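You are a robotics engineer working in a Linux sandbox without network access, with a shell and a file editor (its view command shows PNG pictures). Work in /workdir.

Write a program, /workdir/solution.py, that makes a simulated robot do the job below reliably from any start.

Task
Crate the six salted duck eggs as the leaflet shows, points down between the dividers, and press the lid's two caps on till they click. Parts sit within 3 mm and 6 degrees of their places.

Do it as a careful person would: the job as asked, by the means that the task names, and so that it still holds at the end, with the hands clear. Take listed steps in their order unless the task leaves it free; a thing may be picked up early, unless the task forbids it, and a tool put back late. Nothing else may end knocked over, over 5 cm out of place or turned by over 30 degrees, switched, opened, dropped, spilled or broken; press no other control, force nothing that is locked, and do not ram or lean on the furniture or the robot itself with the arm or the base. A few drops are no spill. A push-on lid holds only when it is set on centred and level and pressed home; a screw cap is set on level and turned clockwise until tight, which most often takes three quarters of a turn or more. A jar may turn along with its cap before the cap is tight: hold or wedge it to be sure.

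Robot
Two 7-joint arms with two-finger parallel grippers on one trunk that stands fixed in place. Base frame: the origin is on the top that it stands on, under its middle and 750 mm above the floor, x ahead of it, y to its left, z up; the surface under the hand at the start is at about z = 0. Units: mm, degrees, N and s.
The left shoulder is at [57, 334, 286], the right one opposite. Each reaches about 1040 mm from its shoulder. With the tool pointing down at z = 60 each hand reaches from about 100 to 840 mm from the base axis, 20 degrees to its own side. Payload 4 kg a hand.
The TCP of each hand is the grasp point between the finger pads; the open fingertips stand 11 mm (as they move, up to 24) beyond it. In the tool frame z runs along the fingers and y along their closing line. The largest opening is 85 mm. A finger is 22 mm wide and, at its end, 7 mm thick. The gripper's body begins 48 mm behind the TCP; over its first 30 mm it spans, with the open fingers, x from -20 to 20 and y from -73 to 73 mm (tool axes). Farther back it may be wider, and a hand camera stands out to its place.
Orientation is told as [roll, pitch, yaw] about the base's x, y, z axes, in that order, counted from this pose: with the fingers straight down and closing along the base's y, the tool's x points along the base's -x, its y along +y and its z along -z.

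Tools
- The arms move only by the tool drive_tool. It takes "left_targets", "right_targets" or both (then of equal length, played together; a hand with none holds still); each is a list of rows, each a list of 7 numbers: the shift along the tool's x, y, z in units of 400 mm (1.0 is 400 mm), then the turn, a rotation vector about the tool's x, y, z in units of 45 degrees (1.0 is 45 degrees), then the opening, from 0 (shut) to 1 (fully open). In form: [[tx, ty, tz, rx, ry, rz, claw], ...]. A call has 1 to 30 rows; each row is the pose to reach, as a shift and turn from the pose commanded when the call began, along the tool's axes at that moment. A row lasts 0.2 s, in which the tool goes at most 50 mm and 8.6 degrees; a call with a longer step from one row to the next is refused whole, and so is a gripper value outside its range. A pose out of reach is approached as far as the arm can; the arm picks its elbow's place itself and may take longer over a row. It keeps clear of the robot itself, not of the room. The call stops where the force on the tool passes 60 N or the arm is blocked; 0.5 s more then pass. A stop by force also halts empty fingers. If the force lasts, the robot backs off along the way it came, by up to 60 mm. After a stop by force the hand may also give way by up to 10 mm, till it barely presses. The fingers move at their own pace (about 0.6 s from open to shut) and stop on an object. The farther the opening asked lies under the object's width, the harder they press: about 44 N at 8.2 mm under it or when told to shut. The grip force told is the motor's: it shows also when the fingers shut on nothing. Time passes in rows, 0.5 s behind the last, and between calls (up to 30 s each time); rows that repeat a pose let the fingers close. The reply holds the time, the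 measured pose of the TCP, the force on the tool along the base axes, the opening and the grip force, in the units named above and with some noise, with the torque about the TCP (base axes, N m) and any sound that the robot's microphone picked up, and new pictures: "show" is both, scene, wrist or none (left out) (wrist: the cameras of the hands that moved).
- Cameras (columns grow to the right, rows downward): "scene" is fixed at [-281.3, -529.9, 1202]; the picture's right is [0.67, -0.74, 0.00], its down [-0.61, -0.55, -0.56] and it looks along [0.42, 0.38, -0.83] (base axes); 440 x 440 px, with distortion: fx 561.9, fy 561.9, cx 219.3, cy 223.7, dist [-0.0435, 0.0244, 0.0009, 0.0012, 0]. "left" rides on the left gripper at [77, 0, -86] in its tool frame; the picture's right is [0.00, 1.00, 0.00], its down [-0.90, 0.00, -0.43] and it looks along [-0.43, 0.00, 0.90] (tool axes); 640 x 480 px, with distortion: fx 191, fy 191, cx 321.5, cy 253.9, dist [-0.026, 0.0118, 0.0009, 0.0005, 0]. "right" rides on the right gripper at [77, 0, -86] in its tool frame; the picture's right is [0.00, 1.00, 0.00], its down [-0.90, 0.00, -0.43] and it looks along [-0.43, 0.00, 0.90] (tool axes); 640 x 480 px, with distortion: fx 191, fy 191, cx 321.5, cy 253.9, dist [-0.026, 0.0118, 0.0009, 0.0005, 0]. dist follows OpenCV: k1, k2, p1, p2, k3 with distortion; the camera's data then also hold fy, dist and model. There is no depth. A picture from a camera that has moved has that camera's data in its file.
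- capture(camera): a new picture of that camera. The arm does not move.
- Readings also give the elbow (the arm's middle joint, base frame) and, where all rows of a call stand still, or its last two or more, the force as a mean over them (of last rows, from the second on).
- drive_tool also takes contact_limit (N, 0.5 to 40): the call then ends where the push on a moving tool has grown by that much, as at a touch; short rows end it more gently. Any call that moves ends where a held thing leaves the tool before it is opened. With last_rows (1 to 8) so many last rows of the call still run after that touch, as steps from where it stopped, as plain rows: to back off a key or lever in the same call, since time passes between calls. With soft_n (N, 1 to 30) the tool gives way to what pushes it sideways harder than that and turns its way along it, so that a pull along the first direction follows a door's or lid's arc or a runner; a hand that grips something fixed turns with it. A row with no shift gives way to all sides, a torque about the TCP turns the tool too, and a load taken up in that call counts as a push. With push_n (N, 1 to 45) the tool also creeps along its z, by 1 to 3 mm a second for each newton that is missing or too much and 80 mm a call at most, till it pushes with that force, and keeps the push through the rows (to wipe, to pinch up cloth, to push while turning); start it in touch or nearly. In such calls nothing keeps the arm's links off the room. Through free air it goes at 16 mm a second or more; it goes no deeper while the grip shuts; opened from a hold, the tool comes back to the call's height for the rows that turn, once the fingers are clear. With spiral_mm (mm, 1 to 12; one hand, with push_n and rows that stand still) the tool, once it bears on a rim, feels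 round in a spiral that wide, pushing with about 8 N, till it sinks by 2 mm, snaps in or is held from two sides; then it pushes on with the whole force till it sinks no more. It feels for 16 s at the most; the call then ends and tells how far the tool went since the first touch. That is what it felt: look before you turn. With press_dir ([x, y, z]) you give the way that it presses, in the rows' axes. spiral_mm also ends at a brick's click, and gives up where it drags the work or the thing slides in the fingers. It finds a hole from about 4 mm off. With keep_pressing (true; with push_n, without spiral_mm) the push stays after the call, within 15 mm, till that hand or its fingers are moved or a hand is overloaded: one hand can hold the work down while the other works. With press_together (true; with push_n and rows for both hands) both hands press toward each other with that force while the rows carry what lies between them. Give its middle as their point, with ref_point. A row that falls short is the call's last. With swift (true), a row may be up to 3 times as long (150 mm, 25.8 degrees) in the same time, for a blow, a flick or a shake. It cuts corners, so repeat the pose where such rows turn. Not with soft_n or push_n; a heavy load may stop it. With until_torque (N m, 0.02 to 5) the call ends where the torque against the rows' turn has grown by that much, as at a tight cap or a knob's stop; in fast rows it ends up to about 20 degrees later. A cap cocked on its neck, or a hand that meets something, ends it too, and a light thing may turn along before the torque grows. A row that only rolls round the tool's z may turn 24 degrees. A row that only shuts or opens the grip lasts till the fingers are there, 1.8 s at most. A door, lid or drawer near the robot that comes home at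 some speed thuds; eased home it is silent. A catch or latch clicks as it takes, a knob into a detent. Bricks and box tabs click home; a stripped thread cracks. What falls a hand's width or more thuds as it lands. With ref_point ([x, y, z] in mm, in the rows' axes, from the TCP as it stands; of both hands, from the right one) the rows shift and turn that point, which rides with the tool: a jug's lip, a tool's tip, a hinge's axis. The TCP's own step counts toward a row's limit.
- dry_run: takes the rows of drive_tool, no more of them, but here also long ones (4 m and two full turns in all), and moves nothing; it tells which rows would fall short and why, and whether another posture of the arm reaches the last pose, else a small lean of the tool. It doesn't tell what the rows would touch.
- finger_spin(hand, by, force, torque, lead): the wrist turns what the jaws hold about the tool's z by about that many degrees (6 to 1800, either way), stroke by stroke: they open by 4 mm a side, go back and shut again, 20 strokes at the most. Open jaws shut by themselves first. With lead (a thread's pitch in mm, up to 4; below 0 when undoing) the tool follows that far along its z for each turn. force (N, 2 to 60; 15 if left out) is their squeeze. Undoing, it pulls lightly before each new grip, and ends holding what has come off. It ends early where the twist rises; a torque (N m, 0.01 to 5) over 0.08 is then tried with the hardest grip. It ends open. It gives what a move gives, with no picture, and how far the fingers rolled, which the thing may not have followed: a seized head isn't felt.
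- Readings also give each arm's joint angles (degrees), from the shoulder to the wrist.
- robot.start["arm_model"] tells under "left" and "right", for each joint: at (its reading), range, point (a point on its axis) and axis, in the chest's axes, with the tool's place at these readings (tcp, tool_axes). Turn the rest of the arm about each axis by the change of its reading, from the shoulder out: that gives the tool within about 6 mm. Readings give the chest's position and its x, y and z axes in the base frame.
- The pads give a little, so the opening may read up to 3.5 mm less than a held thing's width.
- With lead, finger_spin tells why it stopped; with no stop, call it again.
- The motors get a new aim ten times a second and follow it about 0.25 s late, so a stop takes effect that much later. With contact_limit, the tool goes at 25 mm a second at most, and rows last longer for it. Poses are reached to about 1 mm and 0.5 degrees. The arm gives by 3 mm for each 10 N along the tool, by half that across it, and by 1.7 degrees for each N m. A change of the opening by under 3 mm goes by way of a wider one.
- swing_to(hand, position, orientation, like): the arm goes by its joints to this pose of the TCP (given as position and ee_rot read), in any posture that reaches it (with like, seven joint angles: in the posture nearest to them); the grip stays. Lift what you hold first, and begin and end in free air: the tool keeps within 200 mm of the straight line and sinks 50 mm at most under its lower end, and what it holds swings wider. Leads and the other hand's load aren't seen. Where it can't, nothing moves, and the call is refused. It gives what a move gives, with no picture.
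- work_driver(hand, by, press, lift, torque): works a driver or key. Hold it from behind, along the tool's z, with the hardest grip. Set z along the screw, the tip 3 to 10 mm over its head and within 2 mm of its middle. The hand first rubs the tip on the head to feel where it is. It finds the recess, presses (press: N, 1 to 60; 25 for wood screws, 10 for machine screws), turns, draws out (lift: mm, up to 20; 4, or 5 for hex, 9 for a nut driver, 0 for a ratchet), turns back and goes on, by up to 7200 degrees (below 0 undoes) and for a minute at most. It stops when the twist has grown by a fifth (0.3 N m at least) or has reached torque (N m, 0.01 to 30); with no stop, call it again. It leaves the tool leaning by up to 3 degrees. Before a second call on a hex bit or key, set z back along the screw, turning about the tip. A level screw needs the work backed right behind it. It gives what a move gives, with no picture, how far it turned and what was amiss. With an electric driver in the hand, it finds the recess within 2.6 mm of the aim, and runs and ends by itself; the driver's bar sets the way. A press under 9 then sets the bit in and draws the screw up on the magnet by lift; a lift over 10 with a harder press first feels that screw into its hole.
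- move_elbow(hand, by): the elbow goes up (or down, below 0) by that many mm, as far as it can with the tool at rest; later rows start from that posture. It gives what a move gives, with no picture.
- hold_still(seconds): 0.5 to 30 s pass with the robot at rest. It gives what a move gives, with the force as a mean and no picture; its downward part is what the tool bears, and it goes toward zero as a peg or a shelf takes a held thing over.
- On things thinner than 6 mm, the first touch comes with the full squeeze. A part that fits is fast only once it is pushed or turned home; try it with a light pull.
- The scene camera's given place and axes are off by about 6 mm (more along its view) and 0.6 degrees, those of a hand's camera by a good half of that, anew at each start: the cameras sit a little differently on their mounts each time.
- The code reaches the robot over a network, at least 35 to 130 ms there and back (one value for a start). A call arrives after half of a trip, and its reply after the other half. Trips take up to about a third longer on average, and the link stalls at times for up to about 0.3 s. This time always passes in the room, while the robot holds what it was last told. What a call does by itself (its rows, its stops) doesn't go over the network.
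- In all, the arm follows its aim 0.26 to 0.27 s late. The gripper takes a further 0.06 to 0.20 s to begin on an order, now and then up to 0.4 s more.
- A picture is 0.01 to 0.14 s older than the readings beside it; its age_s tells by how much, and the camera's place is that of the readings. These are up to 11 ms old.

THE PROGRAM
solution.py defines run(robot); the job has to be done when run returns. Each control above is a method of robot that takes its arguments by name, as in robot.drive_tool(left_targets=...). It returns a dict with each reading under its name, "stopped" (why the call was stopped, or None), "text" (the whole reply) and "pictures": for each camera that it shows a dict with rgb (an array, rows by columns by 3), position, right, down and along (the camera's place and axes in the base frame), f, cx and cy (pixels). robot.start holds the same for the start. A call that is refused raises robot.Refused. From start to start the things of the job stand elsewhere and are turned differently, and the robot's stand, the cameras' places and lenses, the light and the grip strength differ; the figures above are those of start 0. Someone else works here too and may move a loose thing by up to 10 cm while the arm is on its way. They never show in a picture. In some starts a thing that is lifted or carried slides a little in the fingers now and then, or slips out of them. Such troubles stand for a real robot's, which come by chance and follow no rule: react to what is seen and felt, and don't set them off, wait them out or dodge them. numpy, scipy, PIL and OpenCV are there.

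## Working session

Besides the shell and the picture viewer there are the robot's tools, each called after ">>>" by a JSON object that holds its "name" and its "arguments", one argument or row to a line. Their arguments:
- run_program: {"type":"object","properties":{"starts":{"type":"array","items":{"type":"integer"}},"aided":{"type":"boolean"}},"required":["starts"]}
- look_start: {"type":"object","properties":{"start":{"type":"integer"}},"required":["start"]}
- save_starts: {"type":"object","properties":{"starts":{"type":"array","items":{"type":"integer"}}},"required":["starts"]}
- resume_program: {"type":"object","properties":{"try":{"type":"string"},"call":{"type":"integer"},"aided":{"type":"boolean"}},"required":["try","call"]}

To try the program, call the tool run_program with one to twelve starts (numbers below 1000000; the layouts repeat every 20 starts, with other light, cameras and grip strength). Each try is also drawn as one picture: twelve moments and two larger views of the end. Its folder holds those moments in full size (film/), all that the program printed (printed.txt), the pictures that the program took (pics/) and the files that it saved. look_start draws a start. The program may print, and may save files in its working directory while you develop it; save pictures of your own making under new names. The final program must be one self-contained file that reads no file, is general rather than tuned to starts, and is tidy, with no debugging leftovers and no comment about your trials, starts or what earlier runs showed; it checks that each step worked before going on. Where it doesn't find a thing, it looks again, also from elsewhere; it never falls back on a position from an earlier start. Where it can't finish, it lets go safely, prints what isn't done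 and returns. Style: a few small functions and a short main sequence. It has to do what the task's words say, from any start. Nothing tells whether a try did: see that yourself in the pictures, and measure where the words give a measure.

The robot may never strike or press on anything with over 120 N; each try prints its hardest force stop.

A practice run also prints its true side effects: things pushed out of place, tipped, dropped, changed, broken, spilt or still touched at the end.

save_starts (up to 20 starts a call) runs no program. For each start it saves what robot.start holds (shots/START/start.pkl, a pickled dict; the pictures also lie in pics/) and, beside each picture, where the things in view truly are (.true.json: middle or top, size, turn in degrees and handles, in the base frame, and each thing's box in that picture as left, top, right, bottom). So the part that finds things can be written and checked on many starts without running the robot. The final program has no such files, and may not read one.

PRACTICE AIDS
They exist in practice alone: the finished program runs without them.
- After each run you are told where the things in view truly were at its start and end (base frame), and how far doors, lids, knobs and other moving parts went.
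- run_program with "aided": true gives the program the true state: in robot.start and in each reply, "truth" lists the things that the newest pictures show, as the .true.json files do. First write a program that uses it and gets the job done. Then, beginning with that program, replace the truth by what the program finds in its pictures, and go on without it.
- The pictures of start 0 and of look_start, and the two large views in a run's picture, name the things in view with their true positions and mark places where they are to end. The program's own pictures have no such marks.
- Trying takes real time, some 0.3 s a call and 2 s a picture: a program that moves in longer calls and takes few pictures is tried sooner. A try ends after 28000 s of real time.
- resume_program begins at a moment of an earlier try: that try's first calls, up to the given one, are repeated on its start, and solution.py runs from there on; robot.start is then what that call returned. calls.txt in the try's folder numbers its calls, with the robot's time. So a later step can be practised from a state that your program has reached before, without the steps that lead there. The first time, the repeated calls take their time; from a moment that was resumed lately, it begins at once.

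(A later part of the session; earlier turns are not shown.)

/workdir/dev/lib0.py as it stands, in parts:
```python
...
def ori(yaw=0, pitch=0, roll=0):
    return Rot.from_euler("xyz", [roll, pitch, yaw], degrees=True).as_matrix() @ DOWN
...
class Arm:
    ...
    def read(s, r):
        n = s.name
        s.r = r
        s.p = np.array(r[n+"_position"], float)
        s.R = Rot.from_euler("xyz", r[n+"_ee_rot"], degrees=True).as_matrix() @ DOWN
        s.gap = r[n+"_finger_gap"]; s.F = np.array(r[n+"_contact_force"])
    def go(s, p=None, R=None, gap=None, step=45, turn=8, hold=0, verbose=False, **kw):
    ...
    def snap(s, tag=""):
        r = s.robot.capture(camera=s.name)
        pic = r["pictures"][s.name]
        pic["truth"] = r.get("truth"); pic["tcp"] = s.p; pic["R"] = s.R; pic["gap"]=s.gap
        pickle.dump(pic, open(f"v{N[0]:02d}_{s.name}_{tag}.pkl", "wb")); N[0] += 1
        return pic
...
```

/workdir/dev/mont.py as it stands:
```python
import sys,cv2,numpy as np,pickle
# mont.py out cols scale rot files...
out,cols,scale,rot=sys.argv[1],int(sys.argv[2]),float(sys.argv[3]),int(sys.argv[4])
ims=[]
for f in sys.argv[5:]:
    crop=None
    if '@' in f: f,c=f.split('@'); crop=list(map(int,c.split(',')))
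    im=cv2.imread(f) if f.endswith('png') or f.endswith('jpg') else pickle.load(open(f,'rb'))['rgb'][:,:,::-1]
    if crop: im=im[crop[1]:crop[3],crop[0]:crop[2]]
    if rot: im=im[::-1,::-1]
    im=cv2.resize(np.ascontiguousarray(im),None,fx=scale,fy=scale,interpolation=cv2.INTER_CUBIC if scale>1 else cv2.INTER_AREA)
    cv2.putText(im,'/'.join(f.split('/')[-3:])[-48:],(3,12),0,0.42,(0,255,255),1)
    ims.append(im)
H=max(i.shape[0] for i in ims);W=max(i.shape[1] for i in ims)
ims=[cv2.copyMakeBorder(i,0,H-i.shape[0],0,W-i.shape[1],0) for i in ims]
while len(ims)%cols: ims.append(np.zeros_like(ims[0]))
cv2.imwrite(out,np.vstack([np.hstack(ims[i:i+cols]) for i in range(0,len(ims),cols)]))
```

```bash
cd /workdir; R=runs/004_start0; grep -v "^left" $R/printed.txt | cut -c1-420 | sed 's/F \[.*stop//' | head -62; ls $R/*.pkl | xargs -n1 basename | tr '\n' ' '; python3 dev/mont.py pics/a.png 2 1.4 1 $R/v05* $R/v06* $R/v08* $R/v10*; python3 dev/mont.py pics/b.png 2 1.4 1 $R/v12* $R/v13* $R/v16* $R/v18*
```

```text
right t=4.4 want [311.  41. 135.] got [366.7 -32.8 193.4] [0.1, 0.0, 0.0]  None [175, -53, 90, 101, 54, 82, 85]
   >> ['right hand out of reach, approached as far as the arm can: row 7 (row 7: joint 1 at its end (1 is at the shoulder); short by 26.0 mm and 0.0 degrees)', "right joints allow a turn about the tool's z of: [260.0, -90.0]"]
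right t=5.3 want [302.2  19.8 135. ] got [365.9 -32.6 191.9] [0.4, -0.4, -1.3]  None [175, -53, 91, 102, 54, 81, 83]
   >> ['right hand out of reach, approached as far as the arm can: row 1 (row 1: joint 1 at its end (1 is at the shoulder); short by 16.0 mm and 6.0 degrees)', "right joints allow a turn about the tool's z of: [260.0, -90.0]"]
right t=6.1 want [281.  11. 135.] got [363.7 -31.8 189.5] [0.8, -0.2, -5.2]  None [175, -55, 89, 103, 56, 82, 78]
   >> ['right hand out of reach, approached as far as the arm can: row 1 (row 1: joint 1 at its end (1 is at the shoulder); short by 6.0 mm and 4.0 degrees)', "right joints allow a turn about the tool's z of: [260.0, -100.0]"]
right t=7.0 want [259.8  19.8 135. ] got [361.9 -31.5 188.8] [1.1, -0.5, -9.3]  None [175, -55, 88, 103, 57, 82, 72]
   >> ['right hand out of reach, approached as far as the arm can: row 1 (row 1: joint 1 at its end (1 is at the shoulder); short by 6.0 mm and 4.0 degrees)', "right joints allow a turn about the tool's z of: [250.0, -100.0]"]
right t=7.8 want [251.  41. 135.] got [359.8 -29.9 187.1] [1.2, -0.2, -14.2]  None [175, -53, 90, 104, 55, 80, 69]
   >> ['right hand out of reach, approached as far as the arm can: row 1 (row 1: joint 1 at its end (1 is at the shoulder); short by 4.0 mm and 3.0 degrees)', "right joints allow a turn about the tool's z of: [250.0, -100.0]"]
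right t=8.7 want [221.1  45.2  75. ] got [359.  -28.9 185.9] [1.3, -0.1, -16.5]  None [175, -53, 91, 104, 55, 79, 67]
   >> ['right hand out of reach, approached as far as the arm can: row 1 (row 1: joint 1 at its end (1 is at the shoulder); short by 8.0 mm and 6.0 degrees)', "right joints allow a turn about the tool's z of: [240.0, -110.0]"]
right t=9.6 want [281.  41. 135.] got [358.9 -28.8 186.1] [1.7, -0.4, -16.5]  None [175, -53, 90, 104, 55, 79, 66]
   >> ['right hand out of reach, approached as far as the arm can: row 1 (row 1: joint 1 at its end (1 is at the shoulder); short by 38.0 mm and 0.0 degrees)', "right joints allow a turn about the tool's z of: [240.0, -110.0]"]
right t=10.3 want [281.  41. 135.] got [359.7 -27.7 185.7] [1.7, -0.4, -17.5]  None [175, -53, 91, 104, 55, 79, 65]
   >> ['right hand out of reach, approached as far as the arm can: row 1 (row 1: joint 1 at its end (1 is at the shoulder); short by 11.0 mm and 7.0 degrees)', "right joints allow a turn about the tool's z of: [240.0, -110.0]"]
right t=11.1 want [276.8 -18.9  75. ] got [358.1 -27.7 184.3] [2.0, 0.0, -19.5]  None [175, -53, 90, 104, 55, 79, 63]
   >> ['right hand out of reach, approached as far as the arm can: row 1 (row 1: joint 1 at its end (1 is at the shoulder); short by 12.0 mm and 6.0 degrees)', "right joints allow a turn about the tool's z of: [240.0, -110.0]"]
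right t=13.8 want [271.6 -93.7  75. ] got [277.6 -90.7  79.8] [0.5, 0.2, -90.9]  None [175, -58, 96, 129, 68, 65, -29]
   >> ['right hand out of reach, approached as far as the arm can: row 10 (row 10: joint 1 at its end (1 is at the shoulder); short by 10.0 mm and 3.0 degrees)', "right joints allow a turn about the tool's z of: [150.0, -200.0]"]
right t=14.9 want [271.6 -93.7 135. ] got [272.3 -94.5 135.7] [0.6, 0.3, -90.8]  None [171, -52, 88, 126, 58, 69, -23]
right t=16.1 want [281.  41. 135.] got [274.6 -68.4 135.9] [0.5, 0.3, -74.2]  None [175, -49, 93, 123, 56, 66, -4]
   >> ['right hand out of reach, approached as far as the arm can: row 3 (row 3: joint 1 at its end (1 is at the shoulder); short by 11.0 mm and 7.0 degrees)', "right joints allow a turn about the tool's z of: [170.0, -180.0]"]
right t=16.9 want [281.  41.  65.] got [275.5 -67.9 135.7] [0.5, 0.3, -73.7]  None [175, -48, 94, 122, 55, 65, -3]
   >> ['right hand out of reach, approached as far as the arm can: row 1 (row 1: joint 1 at its end (1 is at the shoulder); short by 14.0 mm and 7.0 degrees)', "right joints allow a turn about the tool's z of: [170.0, -180.0]"]
right t=17.7 want [357.8  35.6  65. ] got [276.1 -66.9 135.7] [0.5, 0.4, -73.2]  None [175, -51, 92, 122, 57, 68, -4]
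   >> ['right hand out of reach, approached as far as the arm can: row 1 (row 1: joint 1 at its end (1 is at the shoulder); short by 16.0 mm and 7.0 degrees)', "right joints allow a turn about the tool's z of: [170.0, -180.0]"]
right t=18.6 want [390.7  33.3  65. ] got [279.2 -65.5 134.1] [0.7, 0.6, -72.4]  None [175, -52, 91, 122, 58, 69, -4]
   >> ['right hand out of reach, approached as far as the arm can: row 1 (row 1: joint 1 at its end (1 is at the shoulder); short by 16.0 mm and 7.0 degrees)', "right joints allow a turn about the tool's z of: [170.0, -180.0]"]
right t=19.3 want [390.7  33.3  30. ] got [279.7 -64.9 134.2] [0.7, 0.6, -71.9]  None [175, -50, 93, 122, 57, 67, -2]
   >> ['right hand out of reach, approached as far as the arm can: row 1 (row 1: joint 1 at its end (1 is at the shoulder); short by 20.0 mm and 7.0 degrees)', "right joints allow a turn about the tool's z of: [170.0, -180.0]"]
right t=20.2 want [391.  41. 160.] got [283.3 -62.1 134.9] [1.0, 1.2, -71.8]  None [175, -49, 94, 122, 56, 65, 0]
   >> ['right hand out of reach, approached as far as the arm can: row 1 (row 1: joint 1 at its end (1 is at the shoulder); short by 34.0 mm and 0.0 degrees)', "right joints allow a turn about the tool's z of: [180.0, -180.0]"]
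right t=22.1 want [ 400. -150.  160.] got [ 398.6 -150.9  162.2] [0.1, -0.4, -90.2]  None [156, -50, 94, 112, 53, 73, 8]
right t=24.0 want [ 400. -225.  100.] got [ 399.6 -224.7  103.1] [0.1, -0.3, -90.2]  None [146, -54, 97, 121, 62, 66, 10]
right t=26.0 want [400. -80. 100.] got [400.1 -79.9 100.3] [0.1, -0.3, -90.2]  None [170, -56, 103, 109, 61, 68, 0]
right t=27.3 want [420. -80.  60.] got [405.5 -80.6  89.2] [-0.2, -7.1, -90.1]  None [175, -72, 91, 104, 71, 91, -9]
   >> ['right hand out of reach, approached as far as the arm can: row 2 (row 2: joint 1 at its end (1 is at the shoulder); short by 9.0 mm and 6.0 degrees)', "right joints allow a turn about the tool's z of: [170.0, -180.0]"]
right t=28.6 want [ 400. -150.  160.] got [ 401.2 -149.6  160.8] [0.2, -0.1, -90.0]  None [158, -67, 78, 112, 64, 91, -3]
lean 0
DRY [200, -311, 45] {'stopped': None, 'text': 'right hand would fall short: row 1 (row 1: joint 4 at its end (1 is at the shoulder); short by 102.0 mm and 0.0 degrees; no clear posture reaches the last pose from here; it does with the tool turned by [0.0, 30.0, 0.0] degrees about the base axes)', 'right hand would fall short': 'row 1 (row 1: joint 4 at its end (1 is at the shoulder); short by 102.0 mm and 0.0 degrees
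lean 25
DRY [200, -311, 45] {'stopped': None, 'text': 'right hand would fall short: row 1 (row 1: joint 4 at its end (1 is at the shoulder); short by 121.0 mm and 10.0 degrees; no clear posture reaches the last pose from here; it does with the tool turned by [0.0, 14.0, 6.0] degrees about the base axes)', 'right hand would fall short': 'row 1 (row 1: joint 4 at its end (1 is at the shoulder); short by 121.0 mm and 10.0 degre
lean 40
DRY [200, -311, 45] {'stopped': None, 'text': 'right hand would fall short: row 1 (row 1: joint 4 at its end (1 is at the shoulder); short by 127.0 mm and 18.0 degrees; no clear posture reaches the last pose from here; it does with the tool turned by [0.0, 12.0, 10.0] degrees about the base axes)', 'right hand would fall short': 'row 1 (row 1: joint 4 at its end (1 is at the shoulder); short by 127.0 mm and 18.0 degr
lean -25
DRY [200, -311, 45] {'stopped': None, 'text': 'right hand would fall short: row 1 (row 1: joint 4 at its end (1 is at the shoulder); short by 60.0 mm and 5.0 degrees; no clear posture reaches the last pose from here; it does with the tool turned by [0.0, 14.0, -6.0] degrees about the base axes)', 'right hand would fall short': 'row 1 (row 1: joint 4 at its end (1 is at the shoulder); short by 60.0 mm and 5.0 degrees;
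lean 0
DRY [200, -179, 45] {'stopped': None, 'text': 'right hand would fall short: row 1 (row 1: joint 4 at its end (1 is at the shoulder); short by 42.0 mm and 0.0 degrees; no clear posture reaches the last pose from here; it does with the tool turned by [0.0, 15.0, 0.0] degrees about the base axes)', 'right hand would fall short': 'row 1 (row 1: joint 4 at its end (1 is at the shoulder); short by 42.0 mm and 0.0 degrees; 
lean 25
DRY [200, -179, 45] {'stopped': None, 'text': 'right hand would fall short: row 1 (row 1: joint 4 at its end (1 is at the shoulder); short by 88.0 mm and 10.0 degrees; no clear posture reaches the last pose from here; it does with the tool turned by [0.0, 27.0, 13.0] degrees about the base axes)', 'right hand would fall short': 'row 1 (row 1: joint 4 at its end (1 is at the shoulder); short by 88.0 mm and 10.0 degree
lean 40
DRY [200, -179, 45] {'stopped': None, 'text': 'right hand would fall short: row 1 (row 1: joint 4 at its end (1 is at the shoulder); short by 102.0 mm and 18.0 degrees; no clear posture reaches the last pose from here; it does with the tool turned by [0.0, 23.0, 19.0] degrees about the base axes)', 'right hand would fall short': 'row 1 (row 1: joint 4 at its end (1 is at the shoulder); short by 102.0 mm and 18.0 degr
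lean -25
DRY [200, -179, 45] {'stopped': None, 'text': 'right hand would fall short: row 1 (row 1: joint 1 at its end (1 is at the shoulder); short by 96.0 mm and 10.0 degrees; another posture of the arm reaches the last pose)', 'right hand would fall short': 'row 1 (row 1: joint 1 at its end (1 is at the shoulder); short by 96.0 mm and 10.0 degrees; another posture of the arm reaches the last pose)', 'truth': [{'name': 'egg 
lean 0
DRY [176, -329, 45] {'stopped': None, 'text': 'right hand would fall short: row 1 (row 1: joint 4 at its end (1 is at the shoulder); short by 130.0 mm and 0.0 degrees; no clear posture reaches the last pose from here; it does with the tool turned by [0.0, 30.0, 0.0] degrees about the base axes)', 'right hand would fall short': 'row 1 (row 1: joint 4 at its end (1 is at the shoulder); short by 130.0 mm and 0.0 degrees
lean 25
DRY [176, -329, 45] {'stopped': None, 'text': 'right hand would fall short: row 1 (row 1: joint 4 at its end (1 is at the shoulder); short by 147.0 mm and 12.0 degrees; no clear posture reaches the last pose from here; it does with the tool turned by [0.0, 27.0, 13.0] degrees about the base axes)', 'right hand would fall short': 'row 1 (row 1: joint 4 at its end (1 is at the shoulder); short by 147.0 mm and 12.0 degr
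lean 40
DRY [176, -329, 45] {'stopped': None, 'text': 'right hand would fall short: row 1 (row 1: joint 4 at its end (1 is at the shoulder); short by 152.0 mm and 20.0 degrees; no clear posture reaches the last pose from here; it does with the tool turned by [0.0, 12.0, 10.0] degrees about the base axes)', 'right hand would fall short': 'row 1 (row 1: joint 4 at its end (1 is at the shoulder); short by 152.0 mm and 20.0 degr
lean -25
v00_right_crate.pkl v01_right_crate.pkl v02_right_crate.pkl v03_right_crate.pkl v04_right_crate.pkl v05_right_crate.pkl v06_right_crate.pkl v07_right_crate.pkl v08_right_crate.pkl v09_right_crate.pkl v10_right_crate.pkl v11_right_lid.pkl v12_right_lid.pkl v13_right_lid.pkl v14_right_div.pkl v15_right_div.pkl v16_right_div.pkl v17_right_lid.pkl v18_left_eggs.pkl v19_left_eggs.pkl v20_left_grip.pkl v21_left_grip.pkl v22_left_grip.pkl v23_left_grip.pkl v24_left_crate.pkl v25_left_crate.pkl v26_left_crate.pkl v27_left_crate.pkl v28_left_crate.pkl 
```

View /workdir/pics/a.png

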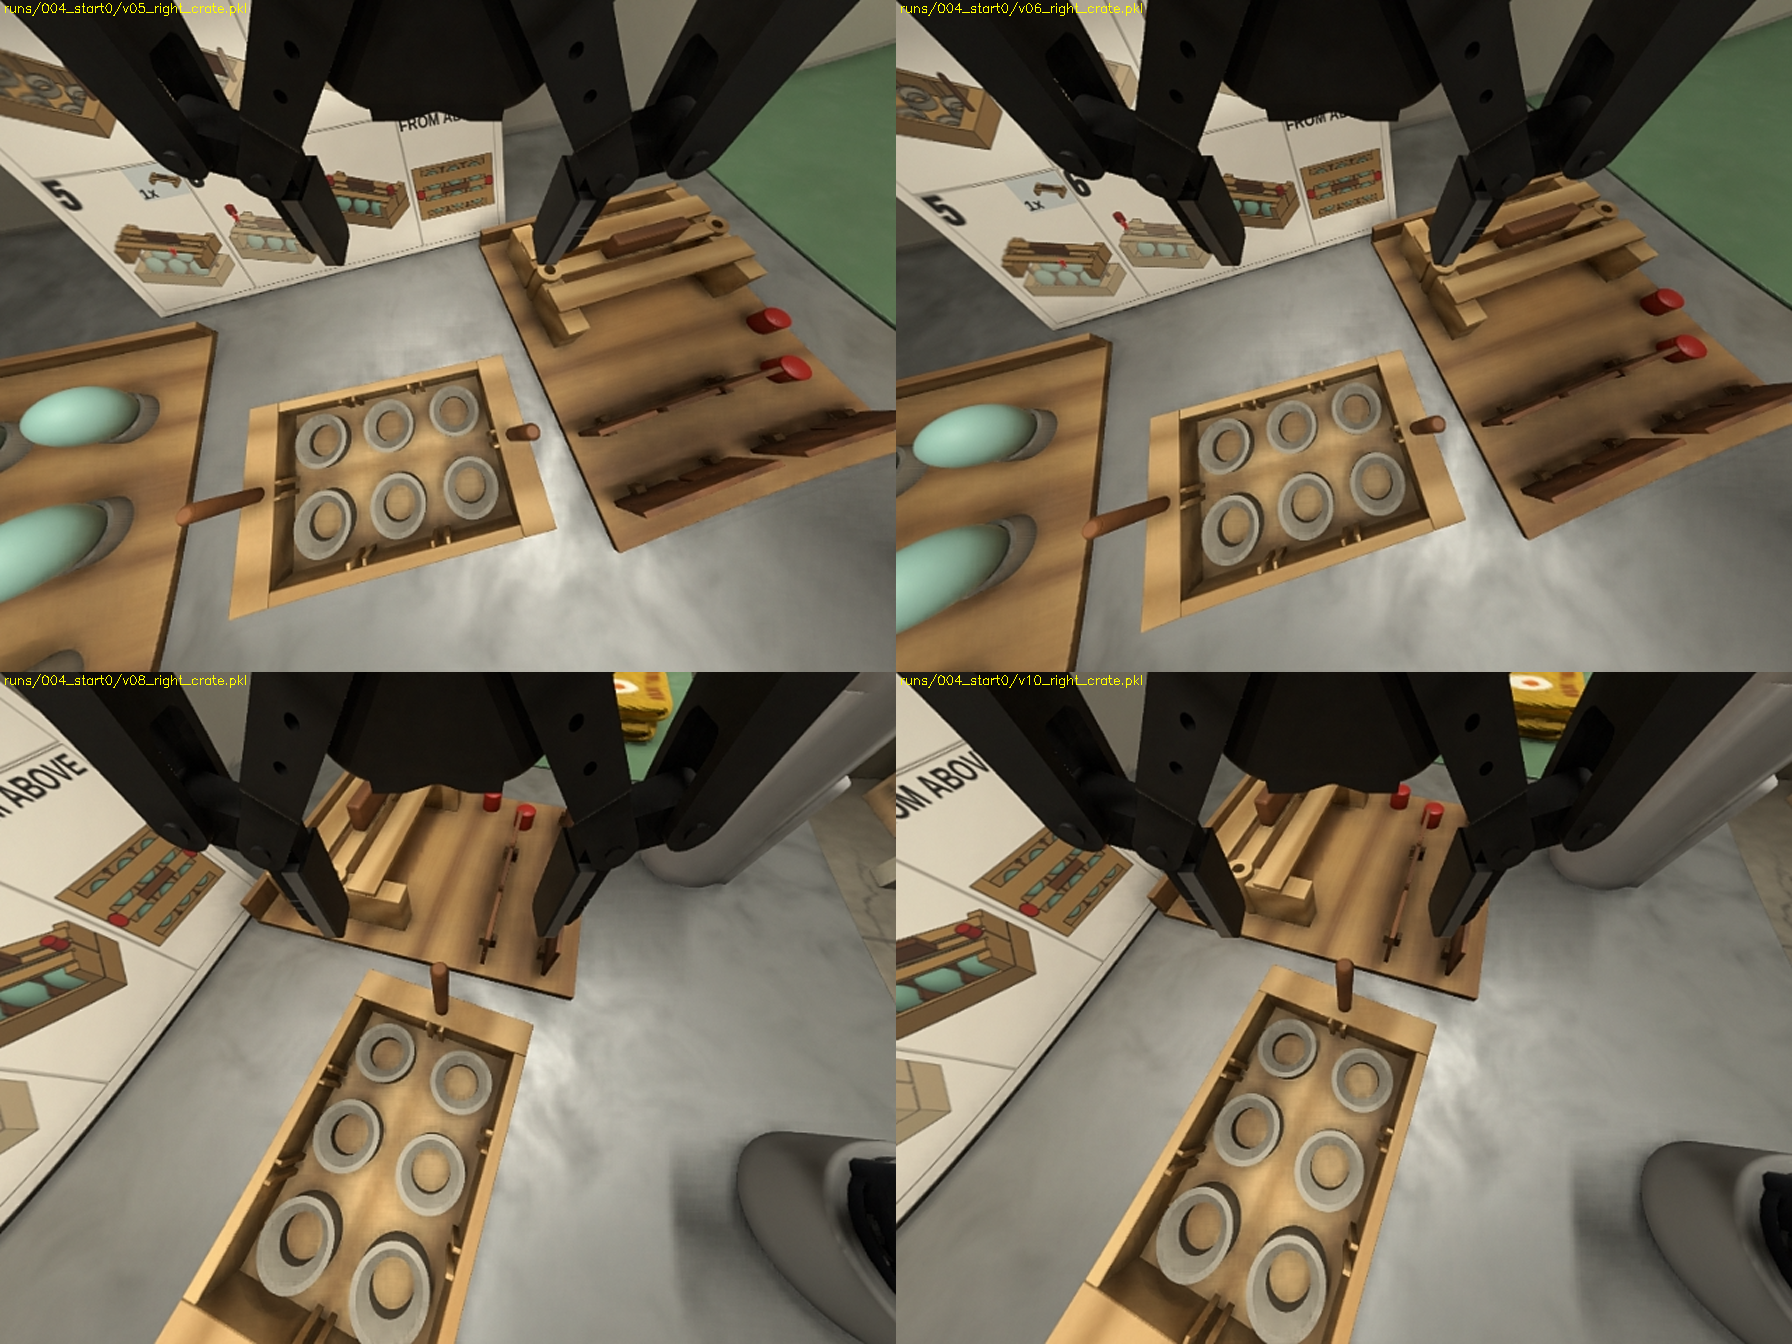

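View /workdir/pics/b.png

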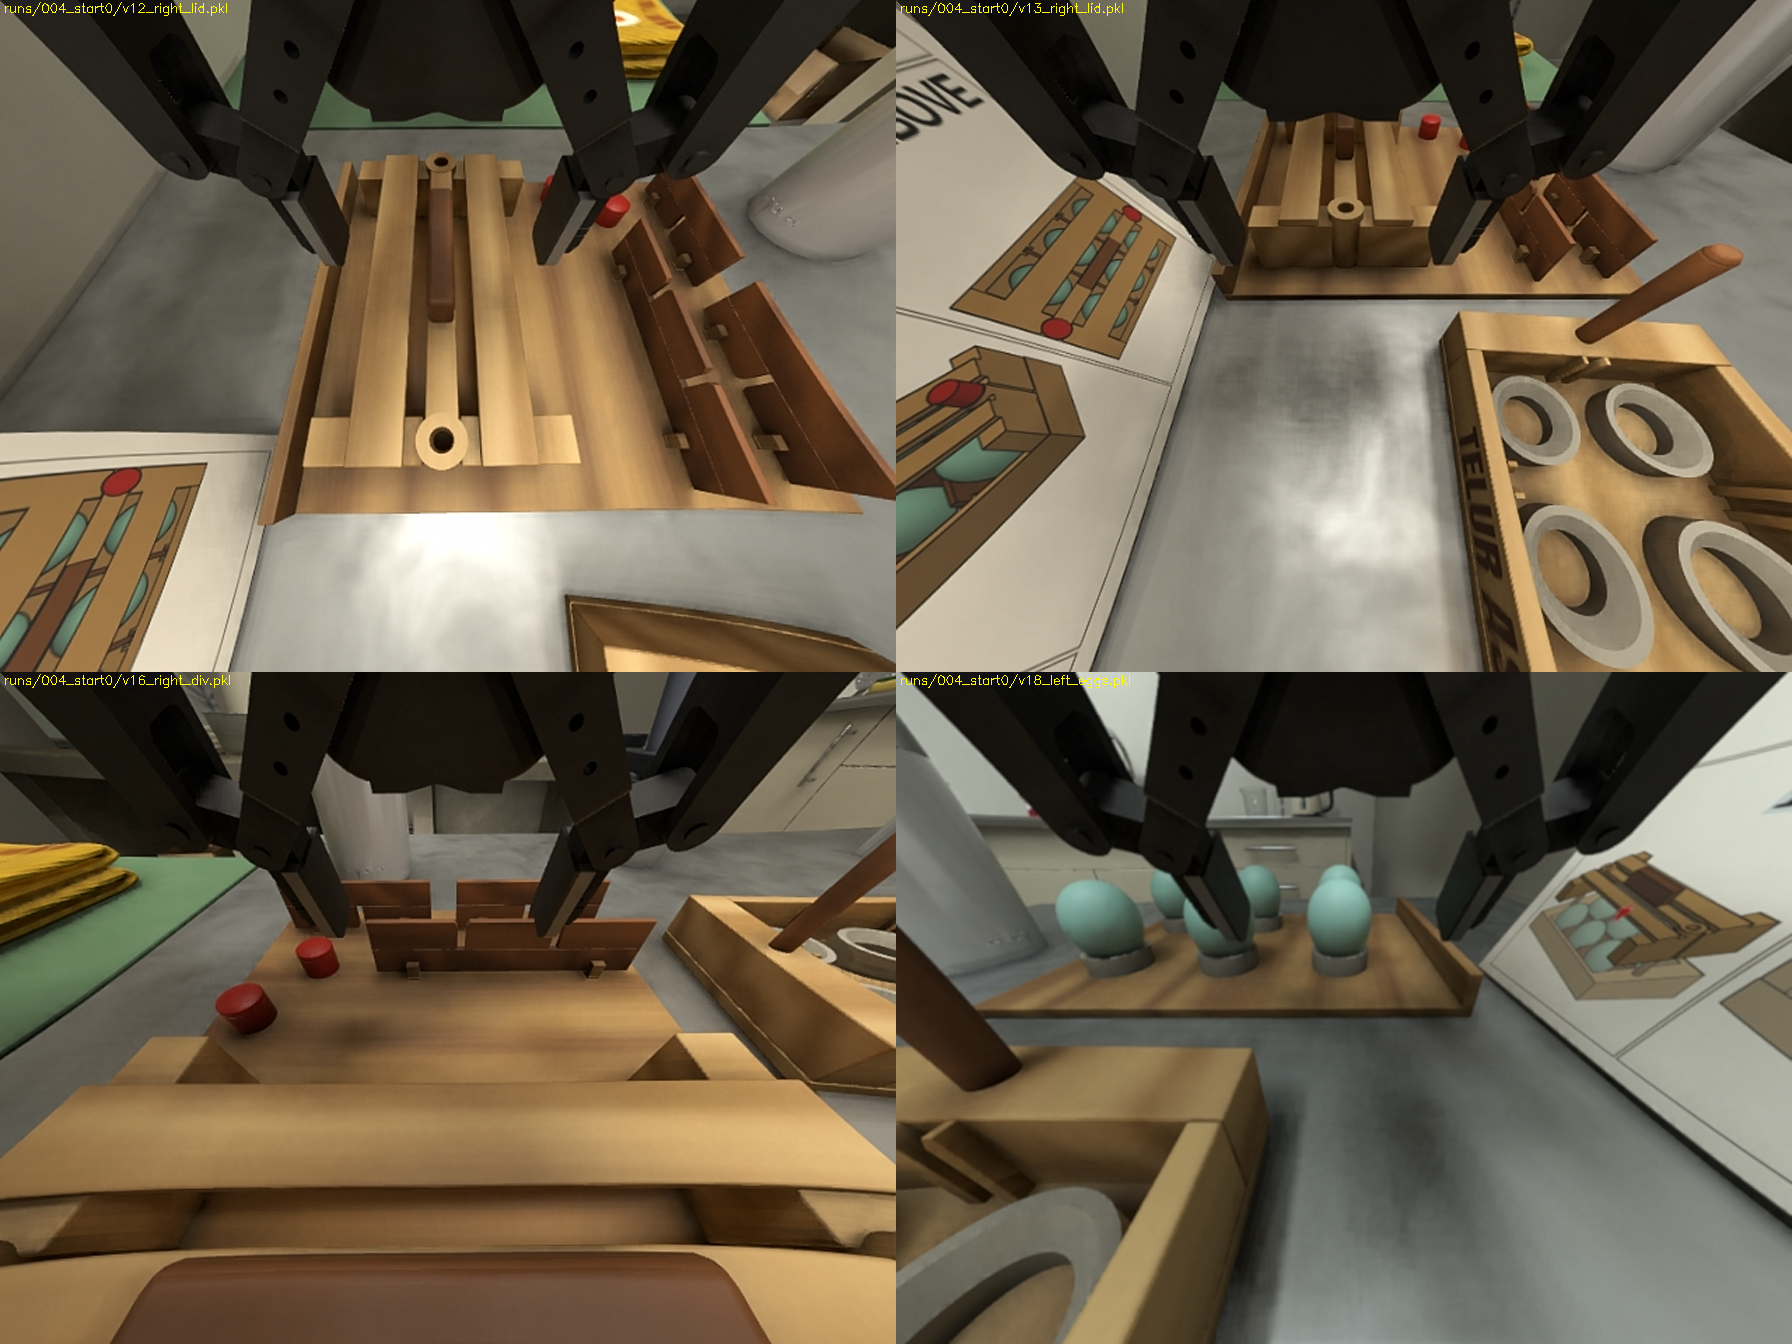

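```bash
cd /workdir; cat dev/lib0.py > solution.py; cat >> solution.py <<'EOF'
def dry(A, p, R, tag):
    d = A.cR.T @ (np.array(p) - A.cp); rv = Rot.from_matrix(A.cR.T @ R).as_rotvec(degrees=True)
    r = A.robot.dry_run(**{A.name+"_targets": [[*map(float, d/400), *map(float, rv/45), 0.25]]})
    print("DRY", p, tag, r["text"].replace("(1 is at the shoulder)","").replace("right hand would fall short: row 1 (row 1:","").replace("degrees about the base axes",""))
def swing(A, p, rpy, like):
    r = A.robot.swing_to(hand=A.name, position=p, orientation=rpy, like=like); A.read(r); A.cp, A.cR = np.array(p, float), ori(*rpy[::-1])
    print("SWING", r["text"].replace("\n", " | "))
def run(robot):
    L, Rr = Arm(robot, "left"), Arm(robot, "right")
    L.go([420, 420, 260])
    Rr.go([400, -300, 330])
    swing(Rr, [400, -300, 330], [0, 0, -90], [0, 20, -20, 90, 10, 70, 70])
    C = np.array([281, 41, 0.])
    Rr.go(C + [0, 0, 200], ori(0))
    for yaw in (0, -45, -90, -135, -180):
        R = ori(yaw)
        Rr.go(C + [0, 0, 135] - R[:, 0]*30, R, hold=3); Rr.snap("crate")
    R = ori(-184); Rr.go(C + [0, 0, 75] - R[:, 0]*60, R, hold=3); Rr.snap("crate")
    Rr.go(C + [0, 0, 135]); R = ori(-94); Rr.go(C + [0, 0, 135], R)
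    Rr.go(C + [0, 0, 75] - R[:, 0]*60, R, hold=3); Rr.snap("crate")
    Rr.go(C + [0, 0, 75] - R[:, 0]*135, R, hold=3); Rr.snap("crate")
    Rr.go(C + [0, 0, 135] - R[:, 0]*135); R = ori(-4); Rr.go(C + [0, 0, 135], R)
    Rr.go(C + [0, 0, 65] - R[:, 0]*0, R, hold=3); Rr.snap("crate")
    Rr.go(C + [0, 0, 65] - R[:, 0]*77, R, hold=3); Rr.snap("crate")
    Rr.go(C + [0, 0, 65] - R[:, 0]*110, R, hold=3)
    Rr.go(C + [0, 0, 25] - R[:, 0]*110, R, hold=3); Rr.snap("crate")
    Rr.go(C + [110, 0, 160])
    Rr.go([400, -150, 160], ori(-90), hold=3); Rr.snap("lid")
    Rr.go([400, -225, 70], ori(-90), hold=3); Rr.snap("lid")
    Rr.go([400, -150, 160], ori(-90))
    Rr.go([330, -245, 160], ori(-90), gap=21)
    for x in (160, 180, 200, 230):
      for y in (-180, -230, -280, -330, -380):
        for a in (-45, -35, -25, 25, 35, 45):
            if (a < 0 and y >= -330) or (a > 0 and y <= -280):
                dry(Rr, [x, y, 45], ori(-90, a), a)
    Rr.go([300, -245, 130], ori(-90), gap=85, hold=3); Rr.snap("div")
    Rr.go([320, -300, 130], ori(-135), hold=3); Rr.snap("div")
    Rr.go([320, -245, 130], ori(-180), hold=3); Rr.snap("div")
    Rr.go([320, -245, 130], ori(-90)); Rr.go([330, -245, 130], ori(0), hold=3); Rr.snap("div")
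    Rr.go([440, -245, 110], ori(0), hold=3); Rr.snap("lid")
    Rr.go([440, -245, 110], ori(-90), hold=3); Rr.snap("lid")
    Rr.go([370, -245, 110], ori(-180), hold=3); Rr.snap("lid")
    Rr.go([400, -100, 200], ori(-90), hold=3)
    L.go([420, 110, 260], ori(-60), hold=3); L.go([400, 90, 260], ori(-60, -40), hold=3);  L.snap("other")
    Rr.go([400, -100, 200], ori(-170), hold=3, gap=20); L.snap("other")
    Rr.go([400, -100, 200], ori(-90), hold=3, gap=45); L.snap("other")
    Rr.go([400, -100, 200], ori(-90), hold=3, gap=0); L.snap("other")
EOF
```

```text
(no output)
```

>>> {"name": "run_program", "arguments": {
  "starts": [0],
  "aided": true
}}

```text
start 0: the program ran to its end; ended at 96 s after 147 calls; force stops 0; side effects: none; picture: runs/005_start0/film.png
truly, at the start (base frame, mm): egg crate middle [281.0, 41.0, 51.0], turned -94.0 degrees; salted duck egg middle [225.0, 384.0, 40.0], turned -94.0 degrees; salted duck egg middle [219.0, 284.0, 40.0], turned -94.0 degrees; salted duck egg middle [310.0, 378.0, 40.0], turned -94.0 degrees; salted duck egg middle [303.0, 279.0, 40.0], turned -94.0 degrees; salted duck egg middle [395.0, 373.0, 40.0], turned -94.0 degrees; salted duck egg middle [388.0, 273.0, 40.0], turned -94.0 degrees; long divider middle [255.0, -205.0, 29.0], turned -90.0 degrees; short divider middle [200.0, -179.0, 29.0], turned 0.0 degrees; short divider middle [200.0, -311.0, 29.0], turned 0.0 degrees; slatted lid middle [400.0, -245.0, 43.0], turned -90.0 degrees; post cap middle [250.0, -330.0, 18.0], turned -90.0 degrees; post cap middle [295.0, -355.0, 18.0], turned -90.0 degrees; egg crate leaflet middle [596.0, 59.0, 133.0], turned -90.0 degrees; egg board middle [322.0, 328.0, 15.0], turned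 -94.0 degrees; crate parts board middle [330.0, -245.0, 15.0], turned -90.0 degrees
truly, at the end (base frame, mm): egg crate middle [281.0, 41.0, 51.0], turned -94.0 degrees; salted duck egg middle [225.0, 384.0, 40.0], turned -94.0 degrees; salted duck egg middle [219.0, 284.0, 40.0], turned -94.0 degrees; salted duck egg middle [310.0, 378.0, 40.0], turned -94.0 degrees; salted duck egg middle [303.0, 279.0, 40.0], turned -94.0 degrees; salted duck egg middle [395.0, 373.0, 40.0], turned -94.0 degrees; salted duck egg middle [388.0, 273.0, 40.0], turned -94.0 degrees; long divider middle [255.0, -205.0, 29.0], turned -90.0 degrees; short divider middle [200.0, -179.0, 29.0], turned 0.0 degrees; short divider middle [200.0, -311.0, 29.0], turned 0.0 degrees; slatted lid middle [400.0, -245.0, 43.0], turned -90.0 degrees; post cap middle [250.0, -330.0, 18.0], turned -90.0 degrees; post cap middle [295.0, -355.0, 18.0], turned -90.0 degrees; crate parts board middle [330.0, -245.0, 15.0], turned -90.0 degrees; egg crate leaflet middle [596.0, 59.0, 133.0], turned -90.0 degrees; egg board middle [322.0, 328.0, 15.0], turned -94.0 degrees
ure reaches the last pose from here; it does with the tool turned by [0.0, 14.0, 6.0] )
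DRY [230, -330, 45] 35 every row is in reach
DRY [230, -330, 45] 45 every row is in reach
DRY [230, -380, 45] 25 every row is in reach
DRY [230, -380, 45] 35 every row is in reach
DRY [230, -380, 45] 45 every row is in reach
right t=57.3 want [ 300. -245.  130.] got [ 300.7 -243.7  129.7] [-0.5, -0.3, -90.4] F [ 0.   1.3 -0.4] gap 84.7 0.1 stop None [62, 14, 51, 135, -18, 37, 92]
right t=59.7 want [ 320. -300.  130.] got [ 318.1 -299.5  128.5] [-0.3, -0.2, -135.1] F [ 0.1  0.4 -0.1] gap 84.7 0.1 stop None [57, 18, 63, 135, -25, 39, 70]
right t=62.2 want [ 320. -245.  130.] got [ 319.5 -244.4  129.2] [0.1, -0.2, 179.7] F [-0.1 -0.6  1.2] gap 84.7 0.1 stop None [75, 26, 77, 133, -37, 46, 27]
right t=65.2 want [ 320. -245.  130.] got [ 319.2 -244.5  128.9] [-0.2, -0.2, -90.2] F [ 0.3 -0.6  0.1] gap 84.7 0.0 stop None [58, 16, 49, 133, -20, 38, 95]
right t=68.8 want [ 330. -245.  130.] got [ 328.6 -244.9  129.1] [-0.2, 0.5, -0.4] F [ 0.2 -0.2 -0.2] gap 84.7 0.0 stop None [35, 14, 21, 131, -8, 36, 172]
right t=70.7 want [ 440. -245.  110.] got [ 439.5 -244.4  109.9] [-0.2, 0.5, -0.4] F [0.1 0.3 0. ] gap 84.7 0.0 stop None [15, 26, 3, 113, -2, 40, 169]
right t=74.3 want [ 440. -245.  110.] got [ 437.8 -245.3  108.5] [-0.2, 0.0, -90.2] F [ 0.1 -0.2  0.9] gap 84.7 0.2 stop None [29, 27, 23, 114, -16, 41, 94]
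right t=78.0 want [ 370. -245.  110.] got [ 368.6 -244.7  107.6] [0.1, -0.4, 179.7] F [-0.3 -0.5  0.3] gap 84.7 0.0 stop None [53, 26, 51, 127, -32, 40, 20]
right t=81.6 want [ 400. -100.  200.] got [399.2 -99.9 198.2] [-0.2, -0.1, -90.3] F [0.1 0.3 0.4] gap 84.7 0.0 stop None [56, 21, 30, 103, -12, 58, 68]
left t=85.2 want [420. 110. 260.] got [421.1 110.6 258.1] [-0.3, -0.1, -60.0] F [ 0.6 -0.5  0.6] gap 85.3 0.1 stop None [-14, 43, -83, 92, 42, 83, 167]
left t=87.5 want [400.  90. 260.] got [399.6  90.9 260.1] [-0.1, -40.1, -60.2] F [-0.8  0.2 -0.5] gap 85.3 0.0 stop None [-48, 46, -104, 128, 67, 36, 148]
right t=91.0 want [ 400. -100.  200.] got [ 399.5 -100.1  198.6] [-0.1, -0.3, -170.1] F [-0.3  0.5  0.6] gap 20.6 0.1 stop None [69, 25, 51, 103, -22, 61, 0]
right t=94.2 want [ 400. -100.  200.] got [ 400.3 -100.   198.7] [-0.4, -0.1, -90.0] F [ 1.4  0.4 -0.4] gap 45.6 0.2 stop None [56, 22, 30, 103, -13, 58, 69]
right t=96.1 want [ 400. -100.  200.] got [ 400.3 -100.   198.6] [-0.4, -0.1, -90.0] F [ 0.2 -0.2  0.1] gap 0.0 34.6 stop None [56, 22, 30, 103, -13, 58, 69]
```

```bash
cd /workdir; R=runs/005_start0; grep  "^right\|>>" $R/printed.txt | sed 's/F \[.*stop//' | head -23; grep DRY $R/printed.txt | sed 's/no clear posture reaches the last pose from here/NO/; s/it does with.*//; s/degrees//g; s/every row is in reach/OK/; s/DRY//' | awk '{printf "%s |", $0} NR%3==0{print ""}'; ls $R/*.pkl | xargs -n1 basename | tr '\n' ' '; python3 dev/mont.py pics/a.png 2 1.4 1 $R/v06* $R/v08* $R/v09* $R/v10*; python3 dev/mont.py pics/b.png 2 1.1 1 $R/v2[0123]*
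```

```text
right t=3.3 want [ 400. -300.  330.] got [ 400.2 -299.2  330.8] [0.1, -0.4, 0.0]  None [123, -42, 69, 99, 40, 96, 124]
right t=8.6 want [281.  41. 200.] got [ 213.  -357.7  267.6] [-1.1, -2.6, 43.4]  None [77, -43, 36, 131, 25, 83, 172]
   >> ["right hand out of reach, approached as far as the arm can: row 7 (row 7: the arm would meet the robot's body; short by 21.0 mm and 5.0 degrees)", "right joints allow a turn about the tool's z of: [10.0, 0.0]", 'the right forearm leant on something, up to 38 N', 'stops so far: 1']
right t=11.8 want [311.  41. 135.] got [310.1  40.4 135.3] [-0.2, 0.3, -0.1]  None [86, 36, 46, 101, -31, 56, 153]
right t=14.2 want [302.2  19.8 135. ] got [302.   19.4 133.6] [-0.4, 0.3, -45.4]  None [92, 38, 58, 106, -38, 58, 116]
right t=16.7 want [281.  11. 135.] got [280.3  11.6 133.6] [-0.2, 0.1, -90.3]  None [101, 42, 71, 110, -46, 62, 78]
right t=19.1 want [259.8  19.8 135. ] got [259.5  20.7 133.9] [-0.1, -0.4, -135.1]  None [107, 47, 78, 110, -51, 68, 35]
right t=21.6 want [251.  41. 135.] got [250.5  41.4 134.7] [0.0, -0.4, 179.9]  None [107, 46, 75, 108, -49, 67, -14]
right t=23.2 want [221.1  45.2  75. ] got [220.2  44.6  74.1] [0.1, -0.5, 175.9]  None [107, 47, 64, 113, -53, 56, -19]
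right t=24.3 want [281.  41. 135.] got [280.4  41.5 134.6] [0.1, -0.6, 175.9]  None [100, 43, 67, 105, -45, 64, -20]
right t=27.2 want [281.  41. 135.] got [280.8  41.8 134.6] [-0.3, -0.3, -94.1]  None [88, 33, 44, 104, -28, 54, 54]
right t=28.8 want [276.8 -18.9  75. ] got [276.  -20.8  74.9] [-0.3, -0.3, -94.1]  None [83, 34, 40, 118, -35, 39, 66]
right t=30.5 want [271.6 -93.7  75. ] got [270.8 -94.9  74. ] [-0.3, -0.3, -94.1]  None [77, 29, 39, 129, -35, 32, 75]
right t=31.5 want [271.6 -93.7 135. ] got [271.2 -94.7 133.8] [-0.2, -0.2, -94.1]  None [86, 21, 49, 125, -24, 43, 65]
right t=34.5 want [281.  41. 135.] got [280.9  41.6 134.7] [-0.4, 0.4, -4.1]  None [73, 29, 21, 104, -13, 49, 129]
right t=36.1 want [281.  41.  65.] got [281.   41.3  63.9] [-0.3, 0.4, -4.3]  None [71, 36, 18, 108, -18, 38, 133]
right t=37.7 want [357.8  35.6  65. ] got [357.6  37.   60.9] [-0.3, 0.4, -4.3]  None [62, 40, 18, 99, -17, 42, 140]
right t=39.2 want [390.7  33.3  65. ] got [391.3  33.1  60.7] [-0.3, 0.4, -4.3]  None [58, 42, 17, 95, -16, 44, 142]
right t=40.6 want [390.7  33.3  25. ] got [390.2  34.6  22. ] [-0.3, 0.4, -4.3]  None [58, 46, 16, 96, -19, 40, 144]
right t=42.2 want [391.  41. 160.] got [392.9  42.2 159.2] [-0.2, 0.3, -4.3]  None [61, 34, 21, 88, -13, 59, 139]
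right t=45.5 want [ 400. -150.  160.] got [ 401.  -149.9  157.8] [-0.5, 0.1, -90.0]  None [61, 26, 47, 111, -24, 52, 87]
right t=47.5 want [ 400. -225.   70.] got [ 399.5 -225.7   68.2] [-0.4, 0.1, -90.0]  None [44, 33, 38, 123, -35, 35, 109]
right t=48.8 want [ 400. -150.  160.] got [ 401.1 -149.9  158.5] [-0.4, 0.1, -90.0]  None [62, 26, 47, 111, -24, 52, 87]
 [160, -180, 45] -45 OK | [160, -180, 45] -35 OK | [160, -180, 45] -25 OK |
 [160, -230, 45] -45 OK | [160, -230, 45] -35 OK | [160, -230, 45] -25 OK |
 [160, -280, 45] -45 OK | [160, -280, 45] -35 OK | [160, -280, 45] -25  joint 4 at its end ; short by 61.0 mm and 7.0 ; NO;  |
 [160, -280, 45] 25  joint 4 at its end ; short by 117.0 mm and 14.0 ; NO;  | [160, -280, 45] 35  joint 4 at its end ; short by 130.0 mm and 22.0 ; NO;  | [160, -280, 45] 45  joint 4 at its end ; short by 134.0 mm and 28.0 ; NO;  |
 [160, -330, 45] -45  the arm would meet the robot's body; short by 9.0 mm and 2.0 ; NO;  | [160, -330, 45] -35  joint 4 at its end ; short by 77.0 mm and 12.0 ; NO;  | [160, -330, 45] -25  joint 4 at its end ; short by 109.0 mm and 12.0 ; NO;  |
 [160, -330, 45] 25  joint 4 at its end ; short by 124.0 mm and 14.0 ; NO;  | [160, -330, 45] 35  joint 4 at its end ; short by 125.0 mm and 19.0 ; NO;  | [160, -330, 45] 45  joint 4 at its end ; short by 125.0 mm and 24.0 ; NO;  |
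 [160, -380, 45] 25  joint 4 at its end ; short by 145.0 mm and 15.0 ; NO;  | [160, -380, 45] 35  joint 4 at its end ; short by 145.0 mm and 21.0 ; another posture of the arm reaches the last pose) | [160, -380, 45] 45  joint 4 at its end ; short by 114.0 mm and 21.0 ; another posture of the arm reaches the last pose) |
 [180, -180, 45] -45 OK | [180, -180, 45] -35 OK | [180, -180, 45] -25 OK |
 [180, -230, 45] -45 OK | [180, -230, 45] -35 OK | [180, -230, 45] -25 OK |
 [180, -280, 45] -45 OK | [180, -280, 45] -35 OK | [180, -280, 45] -25  joint 4 at its end ; short by 42.0 mm and 5.0 ; NO;  |
 [180, -280, 45] 25  joint 4 at its end ; short by 113.0 mm and 14.0 ; NO;  | [180, -280, 45] 35  joint 4 at its end ; short by 115.0 mm and 21.0 ; NO;  | [180, -280, 45] 45  joint 4 at its end ; short by 117.0 mm and 27.0 ; NO;  |
 [180, -330, 45] -45 OK | [180, -330, 45] -35  joint 4 at its end ; short by 57.0 mm and 10.0 ; NO;  | [180, -330, 45] -25  joint 4 at its end ; short by 91.0 mm and 11.0 ; NO;  |
 [180, -330, 45] 25  joint 4 at its end ; short by 123.0 mm and 15.0 ; NO;  | [180, -330, 45] 35  joint 4 at its end ; short by 106.0 mm and 17.0 ; NO;  | [180, -330, 45] 45  joint 4 at its end ; short by 105.0 mm and 22.0 ; another posture of the arm reaches the last pose) |
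 [180, -380, 45] 25  joint 4 at its end ; short by 116.0 mm and 12.0 ; NO;  | [180, -380, 45] 35  joint 4 at its end ; short by 106.0 mm and 16.0 ; another posture of the arm reaches the last pose) | [180, -380, 45] 45 OK |
 [200, -180, 45] -45 OK | [200, -180, 45] -35 OK | [200, -180, 45] -25 OK |
 [200, -230, 45] -45 OK | [200, -230, 45] -35 OK | [200, -230, 45] -25 OK |
 [200, -280, 45] -45 OK | [200, -280, 45] -35 OK | [200, -280, 45] -25  joint 4 at its end ; short by 7.0 mm and 1.0 ; another posture of the arm reaches the last pose) |
 [200, -280, 45] 25  joint 4 at its end ; short by 97.0 mm and 13.0 ; NO;  | [200, -280, 45] 35  joint 4 at its end ; short by 100.0 mm and 20.0 ; NO;  | [200, -280, 45] 45  joint 4 at its end ; short by 96.0 mm and 24.0 ; NO;  |
 [200, -330, 45] -45 OK | [200, -330, 45] -35  joint 4 at its end ; short by 28.0 mm and 5.0 ; NO;  | [200, -330, 45] -25  joint 4 at its end ; short by 59.0 mm and 7.0 ; NO;  |
 [200, -330, 45] 25  joint 4 at its end ; short by 104.0 mm and 13.0 ; NO;  | [200, -330, 45] 35  joint 4 at its end ; short by 88.0 mm and 16.0 ; NO;  | [200, -330, 45] 45 OK |
 [200, -380, 45] 25  joint 4 at its end ; short by 98.0 mm and 11.0 ; NO;  | [200, -380, 45] 35 OK | [200, -380, 45] 45 OK |
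 [230, -180, 45] -45 OK | [230, -180, 45] -35 OK | [230, -180, 45] -25 OK |
 [230, -230, 45] -45 OK | [230, -230, 45] -35 OK | [230, -230, 45] -25 OK |
 [230, -280, 45] -45 OK | [230, -280, 45] -35 OK | [230, -280, 45] -25 OK |
 [230, -280, 45] 25  joint 4 at its end ; short by 73.0 mm and 11.0 ; NO;  | [230, -280, 45] 35  joint 4 at its end ; short by 71.0 mm and 16.0 ; NO;  | [230, -280, 45] 45  joint 4 at its end ; short by 59.0 mm and 17.0 ; another posture of the arm reaches the last pose) |
 [230, -330, 45] -45 OK | [230, -330, 45] -35 OK | [230, -330, 45] -25  joint 4 at its end ; short by 31.0 mm and 4.0 ; NO;  |
 [230, -330, 45] 25  joint 4 at its end ; short by 75.0 mm and 10.0 ; NO;  | [230, -330, 45] 35 OK | [230, -330, 45] 45 OK |
 [230, -380, 45] 25 OK | [230, -380, 45] 35 OK | [230, -380, 45] 45 OK |
v00_right_crate.pkl v01_right_crate.pkl v02_right_crate.pkl v03_right_crate.pkl v04_right_crate.pkl v05_right_crate.pkl v06_right_crate.pkl v07_right_crate.pkl v08_right_crate.pkl v09_right_crate.pkl v10_right_crate.pkl v11_right_lid.pkl v12_right_lid.pkl v13_right_div.pkl v14_right_div.pkl v15_right_div.pkl v16_right_div.pkl v17_right_lid.pkl v18_right_lid.pkl v19_right_lid.pkl v20_left_other.pkl v21_left_other.pkl v22_left_other.pkl v23_left_other.pkl 
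```

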